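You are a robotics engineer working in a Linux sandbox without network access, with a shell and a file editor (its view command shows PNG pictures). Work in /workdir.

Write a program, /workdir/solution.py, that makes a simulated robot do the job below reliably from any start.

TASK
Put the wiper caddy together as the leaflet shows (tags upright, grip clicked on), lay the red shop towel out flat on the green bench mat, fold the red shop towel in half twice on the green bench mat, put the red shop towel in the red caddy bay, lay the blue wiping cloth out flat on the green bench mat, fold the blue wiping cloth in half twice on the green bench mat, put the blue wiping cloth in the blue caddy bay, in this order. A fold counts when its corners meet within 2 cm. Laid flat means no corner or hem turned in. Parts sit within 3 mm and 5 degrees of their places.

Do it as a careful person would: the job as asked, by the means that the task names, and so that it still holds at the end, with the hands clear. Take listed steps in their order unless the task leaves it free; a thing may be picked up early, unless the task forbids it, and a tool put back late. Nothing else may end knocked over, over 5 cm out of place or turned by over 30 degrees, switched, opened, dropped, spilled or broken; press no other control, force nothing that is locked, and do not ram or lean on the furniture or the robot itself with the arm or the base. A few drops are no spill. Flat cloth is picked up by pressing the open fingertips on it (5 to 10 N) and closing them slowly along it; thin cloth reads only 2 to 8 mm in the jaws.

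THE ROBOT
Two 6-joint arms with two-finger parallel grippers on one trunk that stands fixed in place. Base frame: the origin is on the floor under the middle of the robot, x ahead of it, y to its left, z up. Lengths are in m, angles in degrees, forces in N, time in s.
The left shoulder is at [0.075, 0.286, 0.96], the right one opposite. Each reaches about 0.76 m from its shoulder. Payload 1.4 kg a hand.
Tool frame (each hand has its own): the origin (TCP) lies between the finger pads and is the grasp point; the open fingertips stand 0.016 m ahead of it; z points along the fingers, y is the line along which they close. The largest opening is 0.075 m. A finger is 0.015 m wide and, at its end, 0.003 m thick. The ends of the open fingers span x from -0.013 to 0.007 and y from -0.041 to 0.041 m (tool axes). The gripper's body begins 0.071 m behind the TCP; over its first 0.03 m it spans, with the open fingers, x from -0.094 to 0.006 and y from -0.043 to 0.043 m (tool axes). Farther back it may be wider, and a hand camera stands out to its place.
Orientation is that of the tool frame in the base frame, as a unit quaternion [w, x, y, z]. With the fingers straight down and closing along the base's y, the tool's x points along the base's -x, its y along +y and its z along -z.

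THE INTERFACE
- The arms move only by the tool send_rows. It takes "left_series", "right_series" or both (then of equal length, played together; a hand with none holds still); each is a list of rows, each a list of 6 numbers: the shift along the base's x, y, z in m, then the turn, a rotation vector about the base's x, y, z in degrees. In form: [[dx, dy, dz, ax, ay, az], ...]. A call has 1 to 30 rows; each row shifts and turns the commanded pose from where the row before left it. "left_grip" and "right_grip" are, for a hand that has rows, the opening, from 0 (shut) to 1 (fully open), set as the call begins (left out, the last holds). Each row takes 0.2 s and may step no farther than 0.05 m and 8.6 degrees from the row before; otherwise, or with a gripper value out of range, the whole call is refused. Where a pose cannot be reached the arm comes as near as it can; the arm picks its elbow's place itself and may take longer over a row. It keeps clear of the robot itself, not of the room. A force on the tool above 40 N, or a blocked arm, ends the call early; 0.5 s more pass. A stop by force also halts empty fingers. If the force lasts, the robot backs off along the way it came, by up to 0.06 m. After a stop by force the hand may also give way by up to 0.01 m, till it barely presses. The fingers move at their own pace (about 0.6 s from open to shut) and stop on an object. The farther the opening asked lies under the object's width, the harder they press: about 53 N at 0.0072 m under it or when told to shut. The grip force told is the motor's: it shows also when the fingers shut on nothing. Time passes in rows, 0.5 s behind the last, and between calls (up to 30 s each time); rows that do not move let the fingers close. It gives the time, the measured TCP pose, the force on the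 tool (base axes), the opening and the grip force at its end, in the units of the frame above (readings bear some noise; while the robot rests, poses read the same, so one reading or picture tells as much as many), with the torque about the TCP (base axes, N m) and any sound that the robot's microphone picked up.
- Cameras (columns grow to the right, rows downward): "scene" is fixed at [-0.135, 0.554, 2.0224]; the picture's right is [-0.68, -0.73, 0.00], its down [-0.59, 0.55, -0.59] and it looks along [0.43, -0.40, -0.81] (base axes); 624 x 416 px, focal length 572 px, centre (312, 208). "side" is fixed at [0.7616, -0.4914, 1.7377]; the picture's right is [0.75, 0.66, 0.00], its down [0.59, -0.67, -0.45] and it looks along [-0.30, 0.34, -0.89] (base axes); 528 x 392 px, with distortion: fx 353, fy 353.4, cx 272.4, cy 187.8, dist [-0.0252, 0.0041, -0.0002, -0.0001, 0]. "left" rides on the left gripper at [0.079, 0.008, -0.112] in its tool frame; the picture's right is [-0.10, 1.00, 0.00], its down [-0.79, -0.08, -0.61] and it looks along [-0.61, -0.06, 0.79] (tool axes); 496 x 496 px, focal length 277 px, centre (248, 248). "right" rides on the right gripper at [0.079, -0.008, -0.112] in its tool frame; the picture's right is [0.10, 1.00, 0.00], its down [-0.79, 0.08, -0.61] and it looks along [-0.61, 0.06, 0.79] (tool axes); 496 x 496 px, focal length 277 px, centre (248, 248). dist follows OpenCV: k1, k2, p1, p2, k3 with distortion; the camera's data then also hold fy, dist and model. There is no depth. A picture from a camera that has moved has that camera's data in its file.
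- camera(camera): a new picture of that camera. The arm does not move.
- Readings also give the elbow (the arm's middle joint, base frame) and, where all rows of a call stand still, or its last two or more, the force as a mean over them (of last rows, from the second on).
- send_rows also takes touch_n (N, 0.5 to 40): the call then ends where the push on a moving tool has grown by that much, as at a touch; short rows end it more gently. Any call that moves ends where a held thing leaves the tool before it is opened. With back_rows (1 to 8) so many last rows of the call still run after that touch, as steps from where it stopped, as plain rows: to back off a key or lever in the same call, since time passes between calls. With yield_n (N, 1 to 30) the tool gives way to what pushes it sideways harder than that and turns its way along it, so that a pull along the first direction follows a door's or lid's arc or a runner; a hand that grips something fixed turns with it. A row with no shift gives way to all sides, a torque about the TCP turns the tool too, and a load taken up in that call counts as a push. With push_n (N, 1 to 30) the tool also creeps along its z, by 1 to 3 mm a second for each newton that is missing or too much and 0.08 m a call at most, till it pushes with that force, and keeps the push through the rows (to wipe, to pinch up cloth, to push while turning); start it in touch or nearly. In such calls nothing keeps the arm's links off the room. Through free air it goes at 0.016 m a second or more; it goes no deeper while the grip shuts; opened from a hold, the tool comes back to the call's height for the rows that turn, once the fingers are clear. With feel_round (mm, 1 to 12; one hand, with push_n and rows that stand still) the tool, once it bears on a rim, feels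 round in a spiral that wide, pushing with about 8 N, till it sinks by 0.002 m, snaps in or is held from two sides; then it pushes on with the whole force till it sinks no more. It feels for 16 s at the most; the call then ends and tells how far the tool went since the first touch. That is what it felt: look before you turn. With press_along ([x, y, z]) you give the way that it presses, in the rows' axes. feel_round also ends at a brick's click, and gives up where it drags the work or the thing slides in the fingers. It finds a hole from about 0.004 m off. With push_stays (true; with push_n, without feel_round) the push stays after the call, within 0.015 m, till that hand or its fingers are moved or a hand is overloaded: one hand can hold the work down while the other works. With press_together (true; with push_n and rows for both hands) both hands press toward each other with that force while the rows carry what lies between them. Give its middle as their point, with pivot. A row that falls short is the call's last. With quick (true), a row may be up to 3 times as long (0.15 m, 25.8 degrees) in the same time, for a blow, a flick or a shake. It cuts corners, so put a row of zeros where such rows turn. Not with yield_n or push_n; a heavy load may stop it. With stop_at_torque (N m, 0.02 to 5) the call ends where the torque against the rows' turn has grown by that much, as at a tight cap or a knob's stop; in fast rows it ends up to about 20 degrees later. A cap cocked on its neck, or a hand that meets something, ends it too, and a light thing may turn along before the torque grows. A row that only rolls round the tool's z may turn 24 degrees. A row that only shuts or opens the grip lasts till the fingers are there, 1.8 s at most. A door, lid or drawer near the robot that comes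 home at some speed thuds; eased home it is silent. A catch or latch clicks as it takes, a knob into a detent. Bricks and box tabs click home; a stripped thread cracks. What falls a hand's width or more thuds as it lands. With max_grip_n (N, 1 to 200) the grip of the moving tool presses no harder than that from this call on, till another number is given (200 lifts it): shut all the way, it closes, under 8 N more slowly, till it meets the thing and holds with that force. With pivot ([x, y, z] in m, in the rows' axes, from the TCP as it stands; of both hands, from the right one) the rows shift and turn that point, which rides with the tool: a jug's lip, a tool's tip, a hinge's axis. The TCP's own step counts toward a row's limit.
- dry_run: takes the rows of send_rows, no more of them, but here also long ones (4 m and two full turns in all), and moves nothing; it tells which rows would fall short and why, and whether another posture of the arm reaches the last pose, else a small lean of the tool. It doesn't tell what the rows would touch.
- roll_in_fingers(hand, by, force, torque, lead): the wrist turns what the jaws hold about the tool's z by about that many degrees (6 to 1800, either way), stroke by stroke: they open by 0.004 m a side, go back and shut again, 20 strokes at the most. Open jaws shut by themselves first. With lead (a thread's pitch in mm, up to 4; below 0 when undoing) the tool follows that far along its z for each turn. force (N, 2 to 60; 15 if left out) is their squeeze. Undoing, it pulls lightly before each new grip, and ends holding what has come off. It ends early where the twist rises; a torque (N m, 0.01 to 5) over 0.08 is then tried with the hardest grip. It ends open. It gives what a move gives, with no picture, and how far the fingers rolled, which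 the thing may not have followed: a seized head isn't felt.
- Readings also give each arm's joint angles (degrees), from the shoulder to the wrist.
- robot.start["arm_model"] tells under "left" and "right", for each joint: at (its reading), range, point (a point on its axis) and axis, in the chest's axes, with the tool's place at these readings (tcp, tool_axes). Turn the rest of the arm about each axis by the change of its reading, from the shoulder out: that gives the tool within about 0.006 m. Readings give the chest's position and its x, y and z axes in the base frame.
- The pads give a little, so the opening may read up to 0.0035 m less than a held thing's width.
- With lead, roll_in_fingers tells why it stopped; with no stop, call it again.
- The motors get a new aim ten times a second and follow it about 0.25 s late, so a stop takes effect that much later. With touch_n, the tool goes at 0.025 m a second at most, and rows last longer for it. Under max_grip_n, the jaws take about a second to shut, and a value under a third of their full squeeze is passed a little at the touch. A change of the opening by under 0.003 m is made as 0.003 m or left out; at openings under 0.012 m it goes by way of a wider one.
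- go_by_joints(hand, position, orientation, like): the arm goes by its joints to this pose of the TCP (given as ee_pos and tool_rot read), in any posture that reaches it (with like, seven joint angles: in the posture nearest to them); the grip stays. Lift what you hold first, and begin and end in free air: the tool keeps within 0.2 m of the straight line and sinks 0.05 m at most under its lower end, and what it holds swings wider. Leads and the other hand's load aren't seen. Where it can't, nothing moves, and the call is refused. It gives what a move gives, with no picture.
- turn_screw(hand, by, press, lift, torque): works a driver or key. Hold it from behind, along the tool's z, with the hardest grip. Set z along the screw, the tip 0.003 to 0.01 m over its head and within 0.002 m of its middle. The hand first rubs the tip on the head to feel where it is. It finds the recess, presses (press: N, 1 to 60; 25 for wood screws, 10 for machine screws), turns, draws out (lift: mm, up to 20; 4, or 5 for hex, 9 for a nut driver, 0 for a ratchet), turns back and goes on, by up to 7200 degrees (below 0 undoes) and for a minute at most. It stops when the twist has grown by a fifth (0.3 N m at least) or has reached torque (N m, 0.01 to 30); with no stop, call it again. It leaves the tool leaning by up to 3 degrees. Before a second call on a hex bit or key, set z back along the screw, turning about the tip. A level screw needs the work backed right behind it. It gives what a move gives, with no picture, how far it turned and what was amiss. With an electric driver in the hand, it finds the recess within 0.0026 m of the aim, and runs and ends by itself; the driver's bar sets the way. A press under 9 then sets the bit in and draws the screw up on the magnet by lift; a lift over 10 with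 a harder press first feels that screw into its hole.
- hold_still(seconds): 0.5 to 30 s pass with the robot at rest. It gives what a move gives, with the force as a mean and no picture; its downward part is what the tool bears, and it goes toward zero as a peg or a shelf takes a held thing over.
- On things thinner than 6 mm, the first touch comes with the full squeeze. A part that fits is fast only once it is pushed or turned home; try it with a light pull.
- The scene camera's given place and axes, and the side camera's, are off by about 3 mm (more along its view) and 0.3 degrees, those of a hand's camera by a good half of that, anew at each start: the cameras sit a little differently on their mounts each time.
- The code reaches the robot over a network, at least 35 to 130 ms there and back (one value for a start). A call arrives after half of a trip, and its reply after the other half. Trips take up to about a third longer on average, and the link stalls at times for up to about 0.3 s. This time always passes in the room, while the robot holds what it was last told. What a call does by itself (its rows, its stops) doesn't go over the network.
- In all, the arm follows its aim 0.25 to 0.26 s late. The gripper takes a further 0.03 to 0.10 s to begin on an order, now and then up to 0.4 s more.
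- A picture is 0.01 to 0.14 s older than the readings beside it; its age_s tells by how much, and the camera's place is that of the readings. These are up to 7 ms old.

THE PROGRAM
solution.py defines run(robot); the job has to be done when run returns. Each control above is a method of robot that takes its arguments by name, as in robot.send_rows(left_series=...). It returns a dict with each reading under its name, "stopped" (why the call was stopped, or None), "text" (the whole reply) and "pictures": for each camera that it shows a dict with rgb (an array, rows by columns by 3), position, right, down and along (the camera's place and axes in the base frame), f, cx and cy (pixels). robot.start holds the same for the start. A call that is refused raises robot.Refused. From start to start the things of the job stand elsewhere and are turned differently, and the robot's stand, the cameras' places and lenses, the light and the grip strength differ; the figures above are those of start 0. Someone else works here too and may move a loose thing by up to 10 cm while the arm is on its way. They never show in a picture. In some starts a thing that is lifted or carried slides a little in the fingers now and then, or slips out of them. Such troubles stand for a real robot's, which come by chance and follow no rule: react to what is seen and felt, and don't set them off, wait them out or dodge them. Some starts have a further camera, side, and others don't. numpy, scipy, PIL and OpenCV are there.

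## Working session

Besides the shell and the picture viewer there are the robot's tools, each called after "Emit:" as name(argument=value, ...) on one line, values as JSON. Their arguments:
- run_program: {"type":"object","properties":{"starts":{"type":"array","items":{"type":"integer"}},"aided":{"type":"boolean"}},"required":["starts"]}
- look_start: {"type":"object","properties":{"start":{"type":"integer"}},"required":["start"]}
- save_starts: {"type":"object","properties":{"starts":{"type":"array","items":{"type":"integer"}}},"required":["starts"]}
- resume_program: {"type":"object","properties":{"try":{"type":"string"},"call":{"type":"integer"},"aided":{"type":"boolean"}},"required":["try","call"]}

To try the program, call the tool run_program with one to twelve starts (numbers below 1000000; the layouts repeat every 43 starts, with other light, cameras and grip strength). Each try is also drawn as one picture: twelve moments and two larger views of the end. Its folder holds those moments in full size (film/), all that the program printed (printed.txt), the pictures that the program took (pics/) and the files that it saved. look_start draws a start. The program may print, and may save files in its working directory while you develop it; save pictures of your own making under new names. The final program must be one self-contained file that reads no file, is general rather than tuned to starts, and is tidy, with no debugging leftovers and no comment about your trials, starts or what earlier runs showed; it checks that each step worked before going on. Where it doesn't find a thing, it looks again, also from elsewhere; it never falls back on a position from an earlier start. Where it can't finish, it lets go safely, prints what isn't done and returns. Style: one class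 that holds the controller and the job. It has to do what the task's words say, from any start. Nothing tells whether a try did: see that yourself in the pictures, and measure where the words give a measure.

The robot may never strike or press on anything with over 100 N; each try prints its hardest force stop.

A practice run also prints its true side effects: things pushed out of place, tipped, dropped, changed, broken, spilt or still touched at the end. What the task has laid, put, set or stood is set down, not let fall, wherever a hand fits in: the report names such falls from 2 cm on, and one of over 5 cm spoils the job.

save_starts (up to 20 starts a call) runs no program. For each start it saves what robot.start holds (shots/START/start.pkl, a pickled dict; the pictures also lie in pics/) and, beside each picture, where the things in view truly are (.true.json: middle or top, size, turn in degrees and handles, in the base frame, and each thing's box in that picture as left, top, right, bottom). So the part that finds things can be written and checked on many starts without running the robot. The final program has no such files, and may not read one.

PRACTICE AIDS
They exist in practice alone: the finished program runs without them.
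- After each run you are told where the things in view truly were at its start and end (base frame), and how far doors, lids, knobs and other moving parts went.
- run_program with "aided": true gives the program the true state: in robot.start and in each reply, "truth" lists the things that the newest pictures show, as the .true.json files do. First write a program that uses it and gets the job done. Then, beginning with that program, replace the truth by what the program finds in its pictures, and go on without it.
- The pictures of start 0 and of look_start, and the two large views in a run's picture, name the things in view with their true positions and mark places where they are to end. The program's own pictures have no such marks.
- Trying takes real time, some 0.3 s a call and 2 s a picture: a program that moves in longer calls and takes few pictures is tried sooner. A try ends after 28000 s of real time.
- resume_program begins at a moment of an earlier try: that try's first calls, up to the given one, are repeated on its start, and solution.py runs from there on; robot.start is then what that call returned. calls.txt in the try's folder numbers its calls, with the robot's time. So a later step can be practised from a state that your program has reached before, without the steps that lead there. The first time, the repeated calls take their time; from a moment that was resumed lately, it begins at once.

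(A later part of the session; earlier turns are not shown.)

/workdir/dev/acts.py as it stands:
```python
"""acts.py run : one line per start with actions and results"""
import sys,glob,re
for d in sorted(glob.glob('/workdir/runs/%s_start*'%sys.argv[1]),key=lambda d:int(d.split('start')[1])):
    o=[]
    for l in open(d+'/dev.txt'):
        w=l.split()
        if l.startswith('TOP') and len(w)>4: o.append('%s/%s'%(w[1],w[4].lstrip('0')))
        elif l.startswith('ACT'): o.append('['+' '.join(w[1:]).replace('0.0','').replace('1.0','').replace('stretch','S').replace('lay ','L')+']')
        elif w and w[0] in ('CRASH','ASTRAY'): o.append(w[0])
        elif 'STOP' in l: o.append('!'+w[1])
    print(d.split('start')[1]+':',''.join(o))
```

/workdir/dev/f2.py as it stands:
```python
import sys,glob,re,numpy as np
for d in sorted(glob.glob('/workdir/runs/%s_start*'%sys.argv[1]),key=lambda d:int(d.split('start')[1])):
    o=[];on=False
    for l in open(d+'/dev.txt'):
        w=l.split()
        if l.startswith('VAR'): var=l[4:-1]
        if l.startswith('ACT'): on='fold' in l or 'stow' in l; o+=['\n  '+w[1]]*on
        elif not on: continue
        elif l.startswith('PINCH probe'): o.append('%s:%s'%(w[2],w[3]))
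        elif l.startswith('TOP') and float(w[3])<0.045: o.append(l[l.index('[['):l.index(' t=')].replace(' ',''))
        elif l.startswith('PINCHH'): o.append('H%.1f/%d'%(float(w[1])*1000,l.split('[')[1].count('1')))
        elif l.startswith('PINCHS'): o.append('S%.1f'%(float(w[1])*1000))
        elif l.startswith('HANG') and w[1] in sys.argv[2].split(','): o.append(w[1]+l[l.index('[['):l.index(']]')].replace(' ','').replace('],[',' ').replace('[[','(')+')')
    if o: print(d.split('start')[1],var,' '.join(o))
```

Emit:
run_program(starts=[196,197,198,199,200,201,202,203,215,219,223,226], aided=true)

```text
start 196: the program ran to its end; ended at 1208 s after 642 calls; force stops 0; side effects: none; picture: runs/050_start196/film.png
truly, at the start (base frame, m): divider middle [0.375, -0.492, 0.788], turned 10.0 degrees; red tag middle [0.527, -0.463, 0.781], turned -8.0 degrees; blue tag middle [0.737, -0.398, 0.781], turned -34.0 degrees; carry grip middle [0.623, -0.018, 0.753], turned 125.0 degrees; red shop towel middle [0.384, 0.289, 0.759], its own corners [[0.43, 0.308, 0.741], [0.467, 0.236, 0.749], [0.29, 0.313, 0.741], [0.346, 0.361, 0.751]], 26% lying open; green bench mat top [0.425, 0.0, 0.742], turned -90.0 degrees; red caddy bay top [0.368, -0.305, 0.744], turned -90.0 degrees; blue wiping cloth middle [0.612, 0.342, 0.758], its own corners [[0.546, 0.3, 0.741], [0.615, 0.25, 0.741], [0.61, 0.242, 0.778], [0.606, 0.462, 0.741]], 23% lying open; blue caddy bay top [0.562, -0.305, 0.744], turned -90.0 degrees; divider stand middle [0.375, -0.492, 0.753], turned 10.0 degrees; wiper caddy middle [0.465, -0.301, 0.765], turned -90.0 degrees; first tag stand middle [0.527, -0.463, 0.753], turned -8.0 degrees
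truly, at the end (base frame, m): divider middle [0.465, -0.305, 0.786], turned 90.0 degrees; red tag middle [0.365, -0.203, 0.779], turned 0.0 degrees; blue tag middle [0.565, -0.203, 0.779], turned 0.0 degrees; carry grip middle [0.465, -0.305, 0.827], turned 90.0 degrees; red shop towel middle [0.371, -0.297, 0.748], its own corners [[0.303, -0.229, 0.752], [0.308, -0.229, 0.745], [0.307, -0.238, 0.745], [0.31, -0.236, 0.763]], 27% lying open; green bench mat top [0.425, 0.0, 0.742], turned -90.0 degrees; red caddy bay top [0.368, -0.305, 0.744], turned -90.0 degrees; blue wiping cloth middle [0.474, 0.001, 0.746], its own corners [[0.345, -0.132, 0.751], [0.354, 0.141, 0.749], [0.581, 0.133, 0.744], [0.557, -0.131, 0.743]], 82% lying open; blue caddy bay top [0.562, -0.305, 0.744], turned -90.0 degrees; divider stand middle [0.374, -0.492, 0.753], turned 10.0 degrees; wiper caddy middle [0.465, -0.301, 0.765], turned -90.0 degrees; first tag stand middle [0.527, -0.465, 0.753], turned -8.0 degrees

start 197: the program ran to its end; ended at 1326 s after 765 calls; force stops 1, the hardest at 40 N; side effects: none; picture: runs/050_start197/film.png
truly, at the start (base frame, m): divider middle [0.299, -0.62, 0.788], turned -2.0 degrees; red tag middle [0.466, -0.648, 0.781], turned 16.0 degrees; blue tag middle [0.569, -0.657, 0.781], turned -9.0 degrees; carry grip middle [0.683, -0.477, 0.753], turned -32.0 degrees; red shop towel middle [0.307, 0.226, 0.758], its own corners [[0.351, 0.25, 0.741], [0.395, 0.188, 0.747], [0.206, 0.239, 0.741], [0.276, 0.302, 0.743]], 25% lying open; green bench mat top [0.375, -0.15, 0.742], turned -90.0 degrees; red caddy bay top [0.318, -0.455, 0.744], turned -90.0 degrees; blue wiping cloth middle [0.528, 0.186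, 0.758], its own corners [[0.465, 0.168, 0.741], [0.54, 0.09, 0.742], [0.527, 0.085, 0.759], [0.496, 0.288, 0.741]], 23% lying open; blue caddy bay top [0.512, -0.455, 0.744], turned -90.0 degrees; divider stand middle [0.299, -0.62, 0.753], turned -2.0 degrees; wiper caddy middle [0.415, -0.451, 0.765], turned -90.0 degrees; first tag stand middle [0.466, -0.648, 0.753], turned 16.0 degrees
truly, at the end (base frame, m): divider middle [0.415, -0.456, 0.786], turned -90.0 degrees; red tag middle [0.315, -0.353, 0.779], turned -180.0 degrees; blue tag middle [0.515, -0.353, 0.779], turned 0.0 degrees; carry grip middle [0.415, -0.456, 0.827], turned -90.0 degrees; red shop towel middle [0.314, -0.446, 0.752], its own corners [[0.281, -0.379, 0.745], [0.259, -0.374, 0.745], [0.244, -0.374, 0.749], [0.253, -0.395, 0.751]], 26% lying open; green bench mat top [0.375, -0.15, 0.742], turned -90.0 degrees; red caddy bay top [0.318, -0.455, 0.744], turned -90.0 degrees; blue wiping cloth middle [0.384, -0.189, 0.752], its own corners [[0.28, -0.086, 0.743], [0.494, -0.084, 0.744], [0.512, -0.255, 0.743], [0.354, -0.198, 0.744]], 58% lying open; blue caddy bay top [0.512, -0.455, 0.744], turned -90.0 degrees; wiper caddy middle [0.415, -0.451, 0.765], turned -90.0 degrees; divider stand middle [0.299, -0.618, 0.753], turned -2.0 degrees; orange lead middle [0.43, 0.625, 0.743]; first tag stand middle [0.465, -0.646, 0.753], turned 22.0 degrees; orange plug middle [0.562, 0.602, 0.747], turned -90.0 degrees; orange plug middle [0.562, 0.647, 0.747], turned -90.0 degrees; second tag stand middle [0.568, -0.658, 0.753], turned -8.0 degrees

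start 198: the program ran to its end; ended at 1228 s after 661 calls; force stops 0; side effects: none; picture: runs/050_start198/film.png
truly, at the start (base frame, m): divider middle [0.366, -0.489, 0.788], turned 7.0 degrees; red tag middle [0.528, -0.483, 0.781], turned 14.0 degrees; blue tag middle [0.65, -0.455, 0.781], turned -16.0 degrees; carry grip middle [0.665, -0.045, 0.753], turned 147.0 degrees; red shop towel middle [0.385, 0.375, 0.758], its own corners [[0.422, 0.397, 0.741], [0.473, 0.332, 0.743], [0.272, 0.348, 0.741], [0.334, 0.449, 0.743]], 26% lying open; green bench mat top [0.425, 0.0, 0.742], turned -90.0 degrees; red caddy bay top [0.368, -0.305, 0.744], turned -90.0 degrees; blue wiping cloth middle [0.583, 0.349, 0.759], its own corners [[0.525, 0.334, 0.741], [0.578, 0.25, 0.741], [0.587, 0.265, 0.753], [0.568, 0.464, 0.741]], 22% lying open; blue caddy bay top [0.562, -0.305, 0.744], turned -90.0 degrees; divider stand middle [0.366, -0.489, 0.753], turned 7.0 degrees; wiper caddy middle [0.465, -0.301, 0.765], turned -90.0 degrees; first tag stand middle [0.528, -0.483, 0.753], turned 14.0 degrees
truly, at the end (base frame, m): divider middle [0.465, -0.306, 0.786], turned -90.0 degrees; red tag middle [0.365, -0.203, 0.779], turned 0.0 degrees; blue tag middle [0.564, -0.203, 0.779], turned 0.0 degrees; carry grip middle [0.465, -0.306, 0.827], turned 90.0 degrees; red shop towel middle [0.471, -0.017, 0.751], its own corners [[0.577, 0.088, 0.743], [0.511, -0.135, 0.743], [0.368, -0.089, 0.755], [0.38, 0.103, 0.743]], 70% lying open; green bench mat top [0.425, 0.0, 0.742], turned -90.0 degrees; red caddy bay top [0.368, -0.305, 0.744], turned -90.0 degrees; blue wiping cloth middle [0.583, 0.349, 0.759], its own corners [[0.525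, 0.334, 0.741], [0.578, 0.25, 0.741], [0.587, 0.265, 0.753], [0.568, 0.464, 0.741]], 22% lying open; blue caddy bay top [0.562, -0.305, 0.744], turned -90.0 degrees; divider stand middle [0.365, -0.488, 0.753], turned 7.0 degrees; wiper caddy middle [0.465, -0.301, 0.765], turned -90.0 degrees; first tag stand middle [0.528, -0.481, 0.753], turned 14.0 degrees

start 199: the program ran to its end; ended at 955 s after 547 calls; force stops 0; side effects: none; picture: runs/050_start199/film.png
truly, at the start (base frame, m): divider middle [0.371, -0.497, 0.788], turned -25.0 degrees; red tag middle [0.515, -0.464, 0.781], turned -2.0 degrees; blue tag middle [0.68, -0.476, 0.781], turned -14.0 degrees; carry grip middle [0.677, -0.101, 0.753], turned -100.0 degrees; red shop towel middle [0.338, 0.356, 0.758], its own corners [[0.393, 0.379, 0.741], [0.424, 0.295, 0.751], [0.246, 0.38, 0.741], [0.332, 0.419, 0.742]], 27% lying open; green bench mat top [0.425, 0.0, 0.742], turned -90.0 degrees; red caddy bay top [0.368, -0.305, 0.744], turned -90.0 degrees; blue wiping cloth middle [0.549, 0.264, 0.76], its own corners [[0.476, 0.243, 0.741], [0.535, 0.172, 0.741], [0.575, 0.201, 0.77], [0.541, 0.395, 0.741]], 25% lying open; blue caddy bay top [0.562, -0.305, 0.744], turned -90.0 degrees; divider stand middle [0.371, -0.497, 0.753], turned -25.0 degrees; first tag stand middle [0.515, -0.464, 0.753], turned -2.0 degrees; wiper caddy middle [0.465, -0.301, 0.765], turned -90.0 degrees
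truly, at the end (base frame, m): divider middle [0.465, -0.304, 0.786], turned -90.0 degrees; red tag middle [0.365, -0.202, 0.779], turned 0.0 degrees; blue tag middle [0.57, -0.187, 0.769], turned 0.0 degrees; carry grip middle [0.465, -0.304, 0.827], turned -90.0 degrees; red shop towel middle [0.369, -0.296, 0.749], its own corners [[0.298, -0.235, 0.756], [0.314, -0.226, 0.748], [0.312, -0.224, 0.745], [0.316, -0.237, 0.745]], 27% lying open; green bench mat top [0.425, 0.0, 0.742], turned -90.0 degrees; red caddy bay top [0.368, -0.305, 0.744], turned -90.0 degrees; blue wiping cloth middle [0.561, -0.3, 0.748], its own corners [[0.503, -0.226, 0.747], [0.507, -0.228, 0.746], [0.503, -0.233, 0.745], [0.504, -0.231, 0.749]], 27% lying open; blue caddy bay top [0.562, -0.305, 0.744], turned -90.0 degrees; divider stand middle [0.372, -0.496, 0.753], turned -25.0 degrees; first tag stand middle [0.515, -0.463, 0.753], turned -3.0 degrees; wiper caddy middle [0.465, -0.301, 0.765], turned -90.0 degrees

start 200: the program ran to its end; ended at 1322 s after 767 calls; force stops 0; side effects: none; picture: runs/050_start200/film.png
truly, at the start (base frame, m): divider middle [0.354, -0.472, 0.788], turned 20.0 degrees; red tag middle [0.53, -0.485, 0.781], turned 10.0 degrees; blue tag middle [0.641, -0.478, 0.781], turned 5.0 degrees; carry grip middle [0.646, -0.051, 0.753], turned 96.0 degrees; red shop towel middle [0.33, 0.334, 0.755], its own corners [[0.39, 0.343, 0.741], [0.423, 0.262, 0.75], [0.245, 0.337, 0.741], [0.293, 0.409, 0.741]], 33% lying open; red caddy bay top [0.368, -0.305, 0.744], turned -90.0 degrees; blue wiping cloth middle [0.542, 0.362, 0.757], its own corners [[0.471, 0.375, 0.741], [0.509, 0.274, 0.741], [0.483, 0.285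, 0.785], [0.562, 0.489, 0.741]], 28% lying open; blue caddy bay top [0.562, -0.305, 0.744], turned -90.0 degrees; divider stand middle [0.354, -0.472, 0.753], turned 20.0 degrees; wiper caddy middle [0.465, -0.301, 0.765], turned -90.0 degrees; first tag stand middle [0.53, -0.485, 0.753], turned 10.0 degrees; second tag stand middle [0.641, -0.478, 0.753], turned 5.0 degrees
truly, at the end (base frame, m): divider middle [0.465, -0.306, 0.786], turned -90.0 degrees; red tag middle [0.365, -0.203, 0.779], turned 0.0 degrees; blue tag middle [0.565, -0.203, 0.779], turned 0.0 degrees; carry grip middle [0.465, -0.306, 0.827], turned 90.0 degrees; red shop towel middle [0.369, -0.295, 0.749], its own corners [[0.304, -0.232, 0.745], [0.313, -0.224, 0.745], [0.308, -0.221, 0.746], [0.324, -0.232, 0.764]], 26% lying open; green bench mat top [0.425, 0.0, 0.742], turned -90.0 degrees; red caddy bay top [0.368, -0.305, 0.744], turned -90.0 degrees; blue wiping cloth middle [0.411, 0.093, 0.756], its own corners [[0.375, 0.043, 0.769], [0.455, 0.123, 0.757], [0.353, 0.123, 0.743], [0.444, -0.056, 0.751]], 28% lying open; blue caddy bay top [0.562, -0.305, 0.744], turned -90.0 degrees; divider stand middle [0.353, -0.471, 0.753], turned 20.0 degrees; wiper caddy middle [0.465, -0.301, 0.765], turned -90.0 degrees; first tag stand middle [0.53, -0.487, 0.753], turned 10.0 degrees

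start 201: the program ran to its end; ended at 1223 s after 686 calls; force stops 1, the hardest at 40 N; side effects: none; picture: runs/050_start201/film.png
truly, at the start (base frame, m): divider middle [0.366, -0.473, 0.788], turned 18.0 degrees; red tag middle [0.51, -0.446, 0.781], turned -2.0 degrees; blue tag middle [0.66, -0.478, 0.781], turned 2.0 degrees; carry grip middle [0.623, -0.021, 0.754], turned 25.0 degrees; red shop towel middle [0.315, 0.284, 0.757], its own corners [[0.36, 0.305, 0.741], [0.404, 0.237, 0.749], [0.221, 0.252, 0.695], [0.286, 0.368, 0.756]], 27% lying open; green bench mat top [0.425, 0.0, 0.742], turned -90.0 degrees; red caddy bay top [0.368, -0.305, 0.744], turned -90.0 degrees; blue wiping cloth middle [0.57, 0.339, 0.76], its own corners [[0.511, 0.28, 0.741], [0.589, 0.243, 0.743], [0.605, 0.252, 0.741], [0.503, 0.435, 0.741]], 23% lying open; blue caddy bay top [0.562, -0.305, 0.744], turned -90.0 degrees; divider stand middle [0.366, -0.473, 0.753], turned 18.0 degrees; first tag stand middle [0.51, -0.446, 0.753], turned -2.0 degrees; wiper caddy middle [0.465, -0.301, 0.765], turned -90.0 degrees
truly, at the end (base frame, m): divider middle [0.465, -0.306, 0.786], turned -90.0 degrees; red tag middle [0.365, -0.203, 0.779], turned 0.0 degrees; blue tag middle [0.565, -0.203, 0.779], turned 0.0 degrees; carry grip middle [0.465, -0.306, 0.827], turned -90.0 degrees; red shop towel middle [0.426, -0.005, 0.746], its own corners [[0.296, 0.135, 0.745], [0.551, 0.109, 0.743], [0.543, -0.152, 0.751], [0.315, -0.115, 0.743]], 92% lying open; green bench mat top [0.425, 0.0, 0.742], turned -90.0 degrees; red caddy bay top [0.368, -0.305, 0.744], turned -90.0 degrees; blue wiping cloth middle [0.57, 0.339, 0.76], its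 own corners [[0.511, 0.28, 0.741], [0.589, 0.243, 0.743], [0.605, 0.252, 0.741], [0.503, 0.435, 0.741]], 23% lying open; blue caddy bay top [0.562, -0.305, 0.744], turned -90.0 degrees; divider stand middle [0.365, -0.471, 0.753], turned 19.0 degrees; wiper caddy middle [0.465, -0.301, 0.765], turned -90.0 degrees; first tag stand middle [0.51, -0.446, 0.753], turned -1.0 degrees

start 202: the program ran to its end; ended at 1236 s after 685 calls; force stops 0; side effects: none; picture: runs/050_start202/film.png
truly, at the start (base frame, m): divider middle [0.36, -0.456, 0.788], turned -4.0 degrees; red tag middle [0.507, -0.445, 0.781], turned 0.0 degrees; blue tag middle [0.525, -0.524, 0.781], turned 3.0 degrees; carry grip middle [0.646, -0.086, 0.753], turned -91.0 degrees; red shop towel middle [0.381, 0.259, 0.757], its own corners [[0.421, 0.28, 0.741], [0.488, 0.247, 0.749], [0.274, 0.23, 0.741], [0.349, 0.345, 0.752]], 29% lying open; green bench mat top [0.425, 0.0, 0.742], turned -90.0 degrees; red caddy bay top [0.368, -0.305, 0.744], turned -90.0 degrees; blue wiping cloth middle [0.613, 0.355, 0.761], its own corners [[0.527, 0.336, 0.741], [0.601, 0.276, 0.741], [0.592, 0.272, 0.767], [0.65, 0.473, 0.741]], 22% lying open; blue caddy bay top [0.562, -0.305, 0.744], turned -90.0 degrees; divider stand middle [0.36, -0.456, 0.753], turned -4.0 degrees; first tag stand middle [0.507, -0.446, 0.753], turned 0.0 degrees; second tag stand middle [0.525, -0.524, 0.753], turned 3.0 degrees; wiper caddy middle [0.465, -0.301, 0.765], turned -90.0 degrees; return spring middle [0.435, -0.853, 0.746], turned -90.0 degrees
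truly, at the end (base frame, m): divider middle [0.465, -0.305, 0.786], turned 90.0 degrees; red tag middle [0.365, -0.203, 0.779], turned 0.0 degrees; blue tag middle [0.565, -0.203, 0.779], turned 0.0 degrees; carry grip middle [0.465, -0.305, 0.827], turned -90.0 degrees; red shop towel middle [0.368, -0.293, 0.752], its own corners [[0.309, -0.234, 0.745], [0.302, -0.233, 0.755], [0.299, -0.225, 0.745], [0.311, -0.224, 0.746]], 27% lying open; green bench mat top [0.425, 0.0, 0.742], turned -90.0 degrees; red caddy bay top [0.368, -0.305, 0.744], turned -90.0 degrees; blue wiping cloth middle [0.529, -0.033, 0.756], its own corners [[0.527, 0.084, 0.743], [0.501, -0.086, 0.743], [0.459, -0.015, 0.76], [0.44, -0.008, 0.743]], 28% lying open; blue caddy bay top [0.562, -0.305, 0.744], turned -90.0 degrees; divider stand middle [0.36, -0.457, 0.753], turned -3.0 degrees; wiper caddy middle [0.465, -0.301, 0.765], turned -90.0 degrees; first tag stand middle [0.507, -0.447, 0.753], turned -2.0 degrees; second tag stand middle [0.524, -0.523, 0.753], turned 3.0 degrees

start 203: the program ran to its end; ended at 1209 s after 685 calls; force stops 0; side effects: none; picture: runs/050_start203/film.png
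truly, at the start (base frame, m): divider middle [0.343, -0.492, 0.788], turned -27.0 degrees; red tag middle [0.486, -0.472, 0.781], turned -3.0 degrees; blue tag middle [0.743, -0.365, 0.781], turned -23.0 degrees; carry grip middle [0.667, -0.036, 0.753], turned -88.0 degrees; red shop towel middle [0.363, 0.287, 0.757], its own corners [[0.406, 0.311, 0.741], [0.457, 0.253, 0.744], [0.26, 0.268, 0.741], [0.318, 0.351, 0.741]], 27% lying open; green bench mat top [0.425, 0.0, 0.742], turned -90.0 degrees; red caddy bay top [0.368, -0.305, 0.744], turned -90.0 degrees; blue wiping cloth middle [0.591, 0.337, 0.759], its own corners [[0.523, 0.321, 0.741], [0.558, 0.248, 0.741], [0.553, 0.265, 0.816], [0.6, 0.468, 0.741]], 25% lying open; blue caddy bay top [0.562, -0.305, 0.744], turned -90.0 degrees; divider stand middle [0.343, -0.492, 0.753], turned -27.0 degrees; first tag stand middle [0.486, -0.472, 0.753], turned -3.0 degrees; wiper caddy middle [0.465, -0.301, 0.765], turned -90.0 degrees
truly, at the end (base frame, m): divider middle [0.465, -0.306, 0.786], turned -90.0 degrees; red tag middle [0.365, -0.203, 0.779], turned 0.0 degrees; blue tag middle [0.566, -0.203, 0.779], turned 0.0 degrees; carry grip middle [0.465, -0.306, 0.827], turned 90.0 degrees; red shop towel middle [0.471, 0.001, 0.746], its own corners [[0.584, -0.127, 0.743], [0.349, -0.142, 0.746], [0.341, 0.133, 0.749], [0.564, 0.134, 0.754]], 83% lying open; green bench mat top [0.425, 0.0, 0.742], turned -90.0 degrees; red caddy bay top [0.368, -0.305, 0.744], turned -90.0 degrees; blue wiping cloth middle [0.591, 0.337, 0.759], its own corners [[0.523, 0.321, 0.741], [0.558, 0.248, 0.741], [0.553, 0.265, 0.816], [0.6, 0.468, 0.741]], 25% lying open; blue caddy bay top [0.562, -0.306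, 0.744], turned -90.0 degrees; divider stand middle [0.343, -0.492, 0.753], turned -27.0 degrees; first tag stand middle [0.486, -0.47, 0.753], turned -4.0 degrees; wiper caddy middle [0.465, -0.302, 0.765], turned -90.0 degrees

start 215: the program ran to its end; ended at 1219 s after 623 calls; force stops 38, the hardest at 60 N; side effects: none; picture: runs/050_start215/film.png
truly, at the start (base frame, m): divider middle [0.343, -0.488, 0.788], turned -26.0 degrees; red tag middle [0.505, -0.484, 0.781], turned -14.0 degrees; blue tag middle [0.684, -0.457, 0.781], turned 1.0 degrees; carry grip middle [0.725, -0.234, 0.753], turned 82.0 degrees; red shop towel middle [0.385, 0.367, 0.757], its own corners [[0.421, 0.393, 0.741], [0.484, 0.347, 0.751], [0.322, 0.344, 0.741], [0.343, 0.448, 0.748]], 26% lying open; green bench mat top [0.425, 0.0, 0.742], turned -90.0 degrees; red caddy bay top [0.368, -0.305, 0.744], turned -90.0 degrees; blue wiping cloth middle [0.598, 0.36, 0.759], its own corners [[0.52, 0.364, 0.741], [0.518, 0.301, 0.741], [0.587, 0.279, 0.753], [0.63, 0.467, 0.741]], 23% lying open; blue caddy bay top [0.562, -0.305, 0.744], turned -90.0 degrees; divider stand middle [0.343, -0.488, 0.753], turned -26.0 degrees; first tag stand middle [0.505, -0.484, 0.753], turned -14.0 degrees; wiper caddy middle [0.465, -0.301, 0.765], turned -90.0 degrees; leaflet middle [0.744, 0.055, 0.873], turned -86.0 degrees
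truly, at the end (base frame, m): divider middle [0.465, -0.306, 0.786], turned -90.0 degrees; red tag middle [0.365, -0.202, 0.779], turned 0.0 degrees; blue tag middle [0.564, -0.203, 0.779], turned 0.0 degrees; carry grip middle [0.465, -0.306, 0.827], turned -90.0 degrees; red shop towel middle [0.374, -0.117, 0.756], its own corners [[0.411, 0.019, 0.74], [0.463, -0.163, 0.744], [0.341, -0.154, 0.755], [0.339, -0.119, 0.746]], 34% lying open; green bench mat top [0.425, 0.0, 0.742], turned -90.0 degrees; red caddy bay top [0.368, -0.305, 0.744], turned -90.0 degrees; blue wiping cloth middle [0.598, 0.36, 0.759], its own corners [[0.52, 0.364, 0.741], [0.518, 0.301, 0.741], [0.587, 0.279, 0.753], [0.63, 0.467, 0.741]], 23% lying open; blue caddy bay top [0.562, -0.306, 0.744], turned -90.0 degrees; divider stand middle [0.343, -0.489, 0.753], turned -26.0 degrees; wiper caddy middle [0.465, -0.301, 0.765], turned -90.0 degrees; first tag stand middle [0.504, -0.485, 0.753], turned -14.0 degrees

start 219: the program ran to its end; ended at 1033 s after 601 calls; force stops 0; side effects: none; picture: runs/050_start219/film.png
truly, at the start (base frame, m): divider middle [0.35, -0.518, 0.788], turned 1.0 degrees; red tag middle [0.502, -0.506, 0.781], turned 6.0 degrees; blue tag middle [0.597, -0.519, 0.781], turned -7.0 degrees; carry grip middle [0.625, -0.025, 0.753], turned 124.0 degrees; red shop towel middle [0.358, 0.209, 0.755], its own corners [[0.416, 0.229, 0.741], [0.441, 0.164, 0.759], [0.264, 0.228, 0.741], [0.338, 0.296, 0.742]], 28% lying open; green bench mat top [0.425, -0.05, 0.742], turned -90.0 degrees; red caddy bay top [0.368, -0.355, 0.744], turned -90.0 degrees; blue wiping cloth middle [0.582, 0.223, 0.757], its own corners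 [[0.513, 0.215, 0.741], [0.555, 0.123, 0.744], [0.568, 0.148, 0.761], [0.57, 0.327, 0.741]], 23% lying open; blue caddy bay top [0.562, -0.355, 0.744], turned -90.0 degrees; divider stand middle [0.35, -0.518, 0.753], turned 1.0 degrees; first tag stand middle [0.502, -0.506, 0.753], turned 6.0 degrees; wiper caddy middle [0.465, -0.351, 0.765], turned -90.0 degrees; second tag stand middle [0.597, -0.519, 0.753], turned -7.0 degrees
truly, at the end (base frame, m): divider middle [0.465, -0.356, 0.786], turned -90.0 degrees; red tag middle [0.365, -0.253, 0.779], turned 0.0 degrees; blue tag middle [0.565, -0.253, 0.779], turned 0.0 degrees; carry grip middle [0.465, -0.356, 0.827], turned -90.0 degrees; red shop towel middle [0.373, -0.342, 0.749], its own corners [[0.303, -0.274, 0.754], [0.308, -0.275, 0.752], [0.313, -0.279, 0.745], [0.319, -0.277, 0.755]], 27% lying open; green bench mat top [0.425, -0.05, 0.742], turned -90.0 degrees; red caddy bay top [0.368, -0.355, 0.744], turned -90.0 degrees; blue wiping cloth middle [0.566, -0.349, 0.749], its own corners [[0.495, -0.286, 0.745], [0.511, -0.274, 0.748], [0.514, -0.273, 0.745], [0.512, -0.282, 0.745]], 28% lying open; blue caddy bay top [0.562, -0.355, 0.744], turned -90.0 degrees; divider stand middle [0.35, -0.518, 0.753], turned 0.0 degrees; wiper caddy middle [0.465, -0.351, 0.765], turned -90.0 degrees; first tag stand middle [0.502, -0.506, 0.753], turned 7.0 degrees; second tag stand middle [0.596, -0.521, 0.753], turned -7.0 degrees

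start 223: the program ran to its end; ended at 1211 s after 690 calls; force stops 0; side effects: none; picture: runs/050_start223/film.png
truly, at the start (base frame, m): divider middle [0.316, -0.516, 0.788], turned 8.0 degrees; red tag middle [0.477, -0.509, 0.781], turned 0.0 degrees; blue tag middle [0.571, -0.541, 0.781], turned 6.0 degrees; carry grip middle [0.58, -0.158, 0.753], turned 60.0 degrees; red shop towel middle [0.347, 0.328, 0.757], its own corners [[0.381, 0.34, 0.742], [0.442, 0.296, 0.762], [0.252, 0.266, 0.741], [0.276, 0.393, 0.742]], 28% lying open; green bench mat top [0.375, -0.05, 0.742], turned -90.0 degrees; red caddy bay top [0.318, -0.355, 0.744], turned -90.0 degrees; blue wiping cloth middle [0.556, 0.261, 0.759], its own corners [[0.481, 0.242, 0.741], [0.541, 0.163, 0.741], [0.58, 0.223, 0.791], [0.52, 0.379, 0.741]], 25% lying open; blue caddy bay top [0.512, -0.355, 0.744], turned -90.0 degrees; wiper caddy middle [0.415, -0.351, 0.765], turned -90.0 degrees; divider stand middle [0.316, -0.516, 0.753], turned 8.0 degrees; first tag stand middle [0.477, -0.509, 0.753], turned 0.0 degrees; second tag stand middle [0.571, -0.541, 0.753], turned 6.0 degrees
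truly, at the end (base frame, m): divider middle [0.423, -0.367, 0.786], turned -94.0 degrees; red tag middle [0.33, -0.259, 0.779], turned -4.0 degrees; blue tag middle [0.53, -0.273, 0.779], turned -4.0 degrees; carry grip middle [0.423, -0.367, 0.827], turned -94.0 degrees; red shop towel middle [0.435, -0.03, 0.749], its own corners [[0.336, 0.106, 0.755], [0.533, 0.076, 0.743], [0.543, -0.164, 0.743], [0.309, -0.153, 0.755]], 75% lying open; green bench mat top [0.375, -0.05, 0.742], turned -90.0 degrees; red caddy bay top [0.326, -0.362, 0.744], turned -94.0 degrees; blue wiping cloth middle [0.556, 0.261, 0.759], its own corners [[0.481, 0.242, 0.741], [0.541, 0.163, 0.741], [0.58, 0.223, 0.791], [0.52, 0.379, 0.741]], 25% lying open; blue caddy bay top [0.52, -0.375, 0.744], turned -94.0 degrees; divider stand middle [0.316, -0.516, 0.753], turned 8.0 degrees; wiper caddy middle [0.423, -0.364, 0.765], turned -94.0 degrees; first tag stand middle [0.476, -0.51, 0.753], turned 0.0 degrees; orange lead middle [0.43, 0.725, 0.743]; second tag stand middle [0.571, -0.544, 0.753], turned 6.0 degrees

start 226: the program ran to its end; ended at 1222 s after 657 calls; force stops 0; side effects: none; picture: runs/050_start226/film.png
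truly, at the start (base frame, m): divider middle [0.337, -0.658, 0.788], turned -2.0 degrees; red tag middle [0.47, -0.605, 0.781], turned 0.0 degrees; blue tag middle [0.666, -0.546, 0.781], turned 14.0 degrees; carry grip middle [0.558, -0.149, 0.754], turned 38.0 degrees; red shop towel middle [0.29, 0.139, 0.758], its own corners [[0.323, 0.156, 0.741], [0.377, 0.097, 0.752], [0.219, 0.121, 0.741], [0.235, 0.208, 0.741]], 25% lying open; green bench mat top [0.375, -0.15, 0.742], turned -90.0 degrees; red caddy bay top [0.318, -0.455, 0.744], turned -90.0 degrees; blue wiping cloth middle [0.537, 0.19, 0.759], its own corners [[0.464, 0.213, 0.741], [0.496, 0.116, 0.742], [0.506, 0.188, 0.773], [0.559, 0.326, 0.741]], 30% lying open; blue caddy bay top [0.512, -0.455, 0.744], turned -90.0 degrees; divider stand middle [0.337, -0.658, 0.753], turned -2.0 degrees; wiper caddy middle [0.415, -0.451, 0.765], turned -90.0 degrees; first tag stand middle [0.47, -0.605, 0.753], turned 0.0 degrees
truly, at the end (base frame, m): divider middle [0.415, -0.456, 0.786], turned -90.0 degrees; red tag middle [0.315, -0.352, 0.779], turned 0.0 degrees; blue tag middle [0.515, -0.353, 0.779], turned 0.0 degrees; carry grip middle [0.415, -0.456, 0.827], turned -90.0 degrees; red shop towel middle [0.429, -0.147, 0.747], its own corners [[0.315, -0.003, 0.743], [0.534, -0.029, 0.743], [0.527, -0.279, 0.743], [0.295, -0.278, 0.745]], 81% lying open; green bench mat top [0.375, -0.15, 0.742], turned -90.0 degrees; red caddy bay top [0.318, -0.455, 0.744], turned -90.0 degrees; blue wiping cloth middle [0.537, 0.19, 0.759], its own corners [[0.464, 0.213, 0.741], [0.496, 0.116, 0.742], [0.506, 0.188, 0.773], [0.559, 0.326, 0.741]], 30% lying open; blue caddy bay top [0.512, -0.455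, 0.744], turned -90.0 degrees; wiper caddy middle [0.415, -0.451, 0.765], turned -90.0 degrees; divider stand middle [0.337, -0.656, 0.753], turned -2.0 degrees; orange lead middle [0.43, 0.625, 0.743]; first tag stand middle [0.469, -0.602, 0.753], turned 0.0 degrees; orange plug middle [0.562, 0.602, 0.747], turned -90.0 degrees; orange plug middle [0.562, 0.647, 0.747], turned -90.0 degrees
```

```bash
cd /workdir; python3 dev/acts.py 050; grep -h "DONE blue tag" runs/050_*/dev.txt | awk '{printf "%s ", $4}'
```

```text
196: [red]176/.26188/.31[L1]203/.51[L-1]215/.6[L1]230/.77[L-1]244/.84[L1]259/.82[S -1 4]269/1.0[S 0 9]279/.99[S 0 9]289/.99[L-1]306/.87[S 1 4]315/1.0[fold1]327/.53[fold2]353/.26[stow][blue]379/.23391/.37[L-1]408/.39[L1]422/.63[L-1]435/.47[L-1]447/.56[L1]461/.69[L-1]474/.78[L1]488/.82[S -1 4]498/.97[S 1 4]508/.97[L-1]521/.85[S 1 4]531/.96[S 0 9]541/.96[S 0 9]551/.97[L1]566/.84[S -1 4]576/.99[S 1 4]585/.99[L-1]!pinch597/.95[S 1 4]606/.95[S 0 9]616/.99[S 0 9]626/.99[L1]641/.82
197: [red]168/.25180/.19[L1]195/.29[L1]!follow209/.42[L-1]224/.77[L1]ASTRAY240/.86[L-1]253/.76[S 1 4]262/.94[S -1 4]269/.99[S 0 9]!hover[L1]285/.84[S -1 4]!stroke295/.91[S 0 9]305/.92[S 0 9]315/.96[L-1]328/.83[S 1 4]337/.96[S -1 4]346/1.0[fold1]358/.5[fold2]403/.26[stow][blue]429/.23441/.31[L-1]464/.5[L-1]476/.57[L-1]!follow491/.79[L1]510/.84[S -1 4]520/.97[S 1 4]530/.97[L-1]543/.84[S 1 4]552/.99[fold1]568/.5[L1]583/.51[L-1]596/.51[L1]612/.73[S -1 4]622/.7[S 0 9]632/.8[L-1]646/.86[S 1 4]655/.99[fold1]667/.49[fold2]708/.49[fold2]752/.25[L-1]764/.58
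198: [red]170/.26182/.33[L-1]199/.4[L1]214/.64[L1]230/.57[S -1 4]240/.78[L1]256/.77[S -1 4]266/.94[S 0 9]276/.97[fold1]288/.5[fold2]329/.47[L1]344/.52[L-1]363/.46[L1]377/.57[L-1]!lay_out392/.76[S 1 4]401/.93[S 0 9]411/.94[L1]431/.9[S -1 4]441/.97[S 0 9]450/.99[S 0 9]460/.99[L-1]470/.93[L1]490/.83[S -1 4]500/.92[L-1]513/.83[S 1 4]522/.99[S -1 4]531/1.0[S 0 9]540/1.0[L1]555/.83[S -1 4]565/1.0[fold1]581/.51[L1]596/.53[L-1]611/.43[L1]626/.35[L-1]645/.41[L1]660/.7
199: [red]173/.27185/.32[L-1]199/.41[L1]214/.67[L-1]228/.81[S 1 4]236/.89[S 0 9]!hover[L1]247/.87[S -1 4]255/.9[S 0 9]263/.91[S 0 9]271/.92[L-1]285/.86[S 1 4]292/.98[fold1]308/.5[fold2]355/.26[stow][blue]381/.25393/.29[L-1]406/.37[L1]421/.58[L-1]!hover428/.58[L-1]438/.54[L-1]453/.87[S 1 4]460/.98[fold1]472/.51[fold2]522/.27[stow]ASTRAY
200: [red]170/.33182/.31[L-1]197/.62[L1]211/.72[S -1 4]219/.74[L-1]!lay_out238/.65[S 1 4]246/.8[L1]261/.71[S -1 4]269/.79[L-1]283/.75[S 1 4]291/.83[S 0 9]299/.84[S 0 9]!hover[L1]312/.74[S -1 4]320/.97[S 0 9]328/.96[S 0 9]336/.95[L-1]349/.86[S 1 4]357/.91[S 0 9]365/.97[L1]ASTRAY383/.85[S -1 4]391/.94[S 0 9]399/.95[L-1]412/.85[S 1 4]419/.98[S 0 9]427/.99[L1]440/.82[S -1 4]448/.96[S 1 4]455/.93[S 0 9]463/.92[L-1]476/.88[S 1 4]483/1.0[S -1 4]491/1.0[L1]ASTRAY506/.85[S -1 4]514/.99[S 1 4]522/.99[L-1]535/.85[S 1 4]542/.98[S -1 4]550/.96[S 0 9]558/.98[L1]571/.86[S -1 4]579/.96[fold1]595/.49[L1]610/.54[L-1]623/.88[S 1 4]631/.94[S 0 9]639/.96[fold1]655/.5[fold2]694/.5[fold2]ASTRAY728/.25[stow][blue]754/.28766/.28
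201: [red]195/.27207/.21[L-1]219/.26[L1]236/.33[L1]252/.66[S -1 4]260/.7[S 0 9]268/.67[S 0 9]!lift_off276/.7[L-1]294/.72[S 1 4]302/.83[L1]318/.79[S -1 4]326/.94[S 0 9]!lift_off334/.93[L-1]348/.86[S 1 4]356/.9[S -1 4]364/.93[L1]ASTRAY381/.86[S -1 4]389/.97[S 0 9]!lift_off397/.97[S 0 9]405/.98[L-1]418/.83[S 1 4]426/.91[S 0 9]434/.93[S 0 9]442/.94[L1]457/.82[S -1 4]465/.96[S 1 4]474/.99[S 0 9]!lift_off484/.99[L-1]497/.85[S 1 4]505/.91[S 0 9]513/.96[S 0 9]520/.96[L-1]!lay_out534/.87[S 1 4]541/.98[S 0 9]549/.97[S 0 9]557/.97[L1]ASTRAY574/.83[S -1 4]582/.93[S 1 4]ASTRAY593/.93[S 0 9]602/.94[L-1]616/.84[S 1 4]ASTRAY626/.88[L1]641/.81[S -1 4]649/.94[S 0 9]!lift_off659/.95[S 0 9]!lift_off667/.95[L-1]685/.92
202: ASTRAY[red]178/.29190/.25[L1]205/.4[L-1]217/.6[L1]232/.62[L-1]245/.67[S 1 4]252/.76[S 0 9]260/.76[S 0 9]268/.76[L1]283/.83[S -1 4]293/.98[S 1 4]303/1.0[fold1]315/.53[fold2]345/.26[stow][blue]371/.22383/.29[L-1]396/.38[L1]415/.66[L-1]434/.81[S 1 4]442/.96[S 0 9]449/.97[S 0 9]!hover[L1]463/.83[S -1 4]471/.98[S 0 9]479/.98[L-1]497/.87[S 1 4]504/1.0[fold1]516/.5[fold2]542/.26[L1]557/.51[L1]ASTRAY574/.57[L-1]589/.81[S 1 4]596/.96[S -1 4]604/.96[fold1]620/.52[fold2]642/.27[L1]656/.25[L-1]669/.24[L1]684/.28
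203: !fly!fly[red]214/.27226/.25[L-1]239/.77[S 1 4]246/.94[S 0 9]253/.92[L1]268/.85[S -1 4]278/1.0[fold1]290/.49[fold2]!take_hems334/.49[fold2]377/.47[L1]392/.52[L-1]!pinch404/.51[L1]419/.51[L-1]436/.79[S 1 4]443/.89[S -1 4]451/.94[S 0 9]459/.94[L1]478/.8[S -1 4]486/.95[S 0 9]494/.95[L-1]507/.8[S 1 4]514/.93[S -1 4]524/.93[S 0 9]532/.93[L1]547/.87[S -1 4]555/.93[S 1 4]564/.91[S 0 9]!lift_off574/.91[L-1]587/.86[S 1 4]594/.94[S 0 9]602/.95[L1]617/.86[S -1 4]627/.94[S 0 9]634/.95[L-1]!lay_out647/.87[S 1 4]654/.96[S -1 4]661/.96[S 0 9]669/.94[L1]684/.83
215: [red]180/.26192/.27[L-1]207/.38[L1]224/.37[L-1]243/.4[L1]259/.32[L-1]273/.27[L1]289/.26[L1]306/.44[L-1]!follow321/.36[L1]336/.38[L-1]!follow!follow!follow!survey349/.17[L1]!follow!follow!follow!follow!follow!follow365/.21[L-1]378/.36[L1]!follow390/.34[L1]!follow407/.34[L-1]417/.36[L1]!follow!follow!follow430/.22[L-1]!follow!let_go446/.23[L-1]!follow!follow!let_go460/.62[L1]!follow!follow!follow473/.25[L1]!follow!follow!follow486/.25[L1]!follow!follow!follow!follow!follow!follow!follow!survey503/.21[L1]!follow!follow!follow!follow517/.25[L-1]!follow!follow!follow!follow!follow538/.17[L1]!hover547/.18[L1]!follow!follow!follow!survey560/.18[L1]!follow576/.28[L1]!follow593/.28[L1]!follow!follow605/.26[L-1]!follow622/.34
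219: [red]190/.28202/.23[L-1]219/.42[L1]237/.62[L-1]251/.8[S 1 4]258/.99[S -1 4]266/.98[fold1]278/.5[fold2]315/.25[stow][blue]341/.23353/.17[L1]368/.19[L1]385/.36[L-1]403/.55[L1]420/.58[L1]435/.55[L-1]449/.8[S 1 4]457/.85[S -1 4]465/.9[S 0 9]473/.96[L1]!lay_out487/.82[S -1 4]495/.8[S 0 9]502/.86[S 0 9]!hover[L-1]516/.86[S 1 4]523/.98[fold1]535/.51[fold2]578/.27[stow]
223: !fly!fly[red]273/.28285/.25[L-1]299/.67[S 1 4]306/.87[S 0 9]313/.85[S 0 9]320/.85[L1]!lay_out333/.79[S -1 4]340/.89[S 1 4]347/.91[S 0 9]355/.91[L-1]!lay_out368/.8[S 1 4]377/.98[S -1 4]384/.97[L1]!lay_out397/.83[S -1 4]404/.98[S 0 9]411/.98[fold1]423/.49[fold2]447/.46[fold2]489/.44[L1]504/.45[L-1]516/.39[L1]535/.49[L-1]!lay_out549/.75[S 1 4]556/.9[S 0 9]563/.9[L1]!lay_out578/.35[L-1]591/.57[L1]606/.67[L-1]618/.46[L1]632/.53[L-1]644/.32[L1]663/.41[L-1]675/.72[L1]689/.75
226: [red]188/.25200/.23[L1]215/.46[L-1]228/.66[L1]241/.79[L-1]!pinch251/.78[L1]263/.68[S -1 4]271/.91[L-1]!lay_out284/.74[L1]298/.81[S -1 4]306/.98[S 0 9]314/.98[L-1]327/.83[S 1 4]335/.84[S 0 9]342/.88[S 0 9][L1]355/.82[S -1 4]363/.97[S 1 4]371/.97[S 0 9]!hover[L-1]385/.83[S 1 4]392/.99[fold1]404/.51[fold2]430/.23[L1]443/.26[L-1]!let_go458/.53[L1]473/.79[S -1 4]481/.98[S 1 4]489/.96[S 0 9]496/.98[L-1]509/.84[S 1 4]516/.98[fold1]528/.5[fold2]564/.47[L-1]578/.82[S 1 4]585/.89[S 0 9]593/.9[L-1]607/.8[S 1 4]614/.96[S -1 4]622/.99[L-1]635/.86[S 1 4]642/.94[S 0 9]!hover[L1]656/.81
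276.9 260.2 269.1 278.6 260.7 283.8 272.8 359.5 298.3 301.8 428.3 295.6 
```

```bash
cd /workdir; python3 dev/f2.py 050 top
```

```text
196 0.0 
  fold1 [[137,274,135,276],[2,2,5,2],4] top(-97,154,5 -95,-123,9 -89,-121,16 -93,149,16) 
  fold2 12.5:3.5 8.9:14.0 H2.6/0 S2.6 [[136,137,133,127],[6,3,8,3],6] top(-97,147,9 -91,147,3 -88,141,3 -89,141,20) 
  stow
197 0.006 
  fold1 [[142,280,137,268],[6,13,7,2],9] top(-28,-129,18 -38,-125,3 -46,153,5 -57,136,5) 
  fold2 7.8:0.0 6.9:0.0 4.4:15.0 7.0:14.0 H0.0/4 3.8:12.5 10.1:13.5 H1.9/0 S1.9 [[139,136,142,130],[7,4,5,12],9] top(-14,144,3 -41,146,3 -64,144,8 -57,124,8) 
  stow 
  fold1 [[133,269,151,279],[3,5,16,6],12] top(-32,152,8 -57,138,3 -19,-133,5 -53,-114,8) 
  fold1 [[139,273,128,274],[6,8,5,1],7] top(-50,146,14 -35,149,3 -41,-127,3 -36,-124,8) 
  fold2 6.6:0.0 9.8:3.5 10.1:6.5 8.9:7.5 14.4:8.0 10.7:7.0 8.7:7.0 14.8:7.5 11.0:8.0 [[137,273,128,274],[6,7,5,1],6] top(-49,145,15 -35,149,3 -41,-127,3 -37,-122,8) 
  fold2 6.3:7.5 15.0:7.5 11.8:11.0 8.4:10.5 H0.0/9 9.0:0.0 7.7:11.5 H3.0/0 S3.0 [[154,139,132,125],[6,4,6,1],7] top(-51,141,20 -57,145,5 -61,144,3 -43,142,3)
198 0.0 
  fold1 [[142,282,133,273],[4,9,9,5],7] top(-65,-132,10 -95,-119,3 -89,156,15 -94,142,5) 
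  fold2 5.5:0.0 -6.0:0.0 16.3:0.0 -2.3:7.5 20.0:7.0 7.8:8.5 15.5:8.0 5.3:8.0 19.0:6.5 [[140,274,119,277],[6,7,9,6],9] top(-66,-131,9 -94,-112,3 -89,149,14 -94,142,5) 
  fold1 [[140,292,133,271],[2,7,22,2],17] top(-74,-136,6 -92,-113,3 -88,154,7 -93,137,3)
199 0.006 
  fold1 [[138,276,139,274],[2,6,4,1],4] top(-97,149,18 -94,147,3 -95,-129,5 -91,-122,15) 
  fold2 12.6:4.0 11.0:10.5 7.5:10.5 H0.0/0 -1.6:9.0 5.0:10.0 10.5:4.0 8.6:15.5 H2.9/0 S3.2 [[137,136,137,131],[1,6,7,1],4] top(-99,139,19 -89,144,5 -89,144,3 -68,128,8) 
  stow 
  fold1 [[139,274,137,276],[2,3,6,2],5] top(-97,151,3 -94,-120,6 -93,-124,6 -97,147,4) 
  fold2 11.8:4.0 10.6:9.0 8.6:9.5 5.8:9.5 H0.0/9 6.1:8.5 13.1:8.5 12.5:11.5 7.8:11.5 H5.2/0 S3.2 [[140,137,138,131],[4,3,5,1],4] top(-100,145,3 -92,145,4 -94,143,3 -98,140,6) 
  stow
200 0.0 
  fold1 [[136,292,124,267],[5,21,13,1],15] top(-80,-126,5 -92,-113,4 -66,164,3 -76,142,13) 
  fold1 [[134,277,138,269],[1,5,6,3],5] top(-89,-123,8 -90,-122,7 -79,156,3 -74,143,16) 
  fold2 9.1:0.0 9.6:6.5 11.8:8.0 12.7:6.0 8.9:8.0 15.0:9.0 8.3:7.5 16.0:8.0 10.0:9.0 [[133,275,137,270],[3,3,6,3],4] top(-89,-120,8 -90,-122,7 -80,156,3 -75,140,16) 
  fold2 10.6:8.5 11.9:8.0 14.2:8.0 8.3:10.0 H2.4/0 S2.8 [[131,135,132,130],[1,3,5,1],4] top(-75,140,3 -75,146,4 -84,148,3 -67,138,21) 
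  stow
202 0.0 
  fold1 [[135,273,139,276],[0,4,3,4],3] top(-96,-122,4 -96,153,11 -96,151,3 -94,-123,3) 
  fold2 10.9:0.0 8.5:0.5 6.6:18.5 H2.7/0 S2.7 [[145,137,131,129],[3,4,4,6],4] top(-88,135,3 -95,142,10 -100,144,3 -84,145,3) 
  stow 
  fold1 [[139,277,138,276],[3,3,4,1],4] top(-87,-128,3 -84,-121,5 -91,151,5 -93,149,4) 
  fold2 10.7:3.0 7.0:13.5 H2.2/0 S4.3 [[145,142,141,116],[4,8,7,2],7] top(-92,140,3 -72,117,5 -79,147,6 -96,140,10) 
  fold1 [[146,283,134,279],[6,12,4,1],10] top(-79,159,5 -85,-110,16 -87,-134,3 -108,137,3) 
  fold2 12.8:16.5 H1.8/0 S2.5 [[155,133,149,130],[5,6,4,4],4] top(-77,151,16 -89,130,3 -106,144,3 -109,140,3)
203 0.006 
  fold1 [[138,277,138,273],[2,2,3,1],3] top(-101,-119,3 -102,-117,4 -97,161,6 -95,159,3) 
  fold2 11.4:0.0 3.9:9.0 8.0:9.0 8.3:9.5 4.7:8.5 21.1:8.0 7.2:9.0 H0.8/4 2.3:0.0 10.3:0.0 [[138,264,136,275],[5,1,2,3],6] top(-104,-113,3 -100,-114,6 -105,149,6 -103,148,3) 
  fold2 7.1:0.0 5.3:0.0 2.7:14.0 4.7:7.0 16.3:0.0 9.7:0.0 5.4:0.0 1.9:0.0 7.5:0.0 [[134,259,127,276],[5,1,1,5],11] top(-103,-110,3 -98,-106,6 -104,142,4 -103,146,3)
219 0.006 
  fold1 [[135,277,133,270],[0,5,7,3],6] top(-104,152,3 -103,-125,3 -100,-125,9 -105,149,6) 
  fold2 12.1:4.5 9.2:7.0 12.0:7.5 10.7:11.5 8.5:12.5 H2.9/0 S3.4 [[137,142,127,127],[6,5,6,2],6] top(-107,145,4 -101,146,3 -81,144,3 -88,143,10) 
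  stow 
  fold1 [[139,277,136,273],[2,4,3,0],4] top(-101,153,4 -100,154,3 -104,-122,5 -105,-120,6) 
  fold2 11.0:0.0 8.1:9.0 8.2:9.0 7.5:8.5 16.0:8.5 13.2:10.0 7.0:10.5 H5.5/0 S2.9 [[147,148,131,127],[8,10,7,1],7] top(-120,129,5 -112,146,5 -108,145,4 -104,138,3) 
  stow
223 0.006 
  fold1 [[132,277,139,271],[3,1,5,1],4] top(-36,-128,3 -44,-126,9 -42,149,7 -34,149,11) 
  fold2 6.4:0.0 -9.2:0.0 10.7:0.0 -4.6:0.0 [[123,274,127,272],[3,2,2,2],10] top(-37,-123,3 -45,-121,9 -44,144,7 -35,148,10) 
  fold2 -2.0:0.0 16.1:0.0 5.0:0.0 4.1:0.0 0.5:0.0 11.6:0.0 7.0:0.0 4.9:0.0 1.7:0.0 [[107,273,129,273],[2,1,4,4],18] top(-34,-124,5 -47,-112,6 -41,139,10 -33,146,13)
226 0.0 
  fold1 [[135,283,133,270],[2,10,12,1],8] top(-36,149,12 -38,-124,8 -23,-133,6 -37,142,8) 
  fold2 9.3:11.0 H2.0/0 S1.7 [[126,143,128,123],[8,9,10,7],7] top(-40,137,18 -43,149,3 7,147,3 -36,103,7) 
  fold1 [[140,273,137,270],[9,5,4,2],6] top(-35,152,3 -21,137,12 -33,-123,3 -35,-119,5) 
  fold2 9.3:0.0 9.1:0.0 7.3:0.5 -1.6:3.0 14.3:1.0 8.5:19.0 H2.0/0 [[130,244,133,269],[3,1,1,6],6] top(-44,135,3 -27,126,10 -42,-108,3 -39,-103,6)
```

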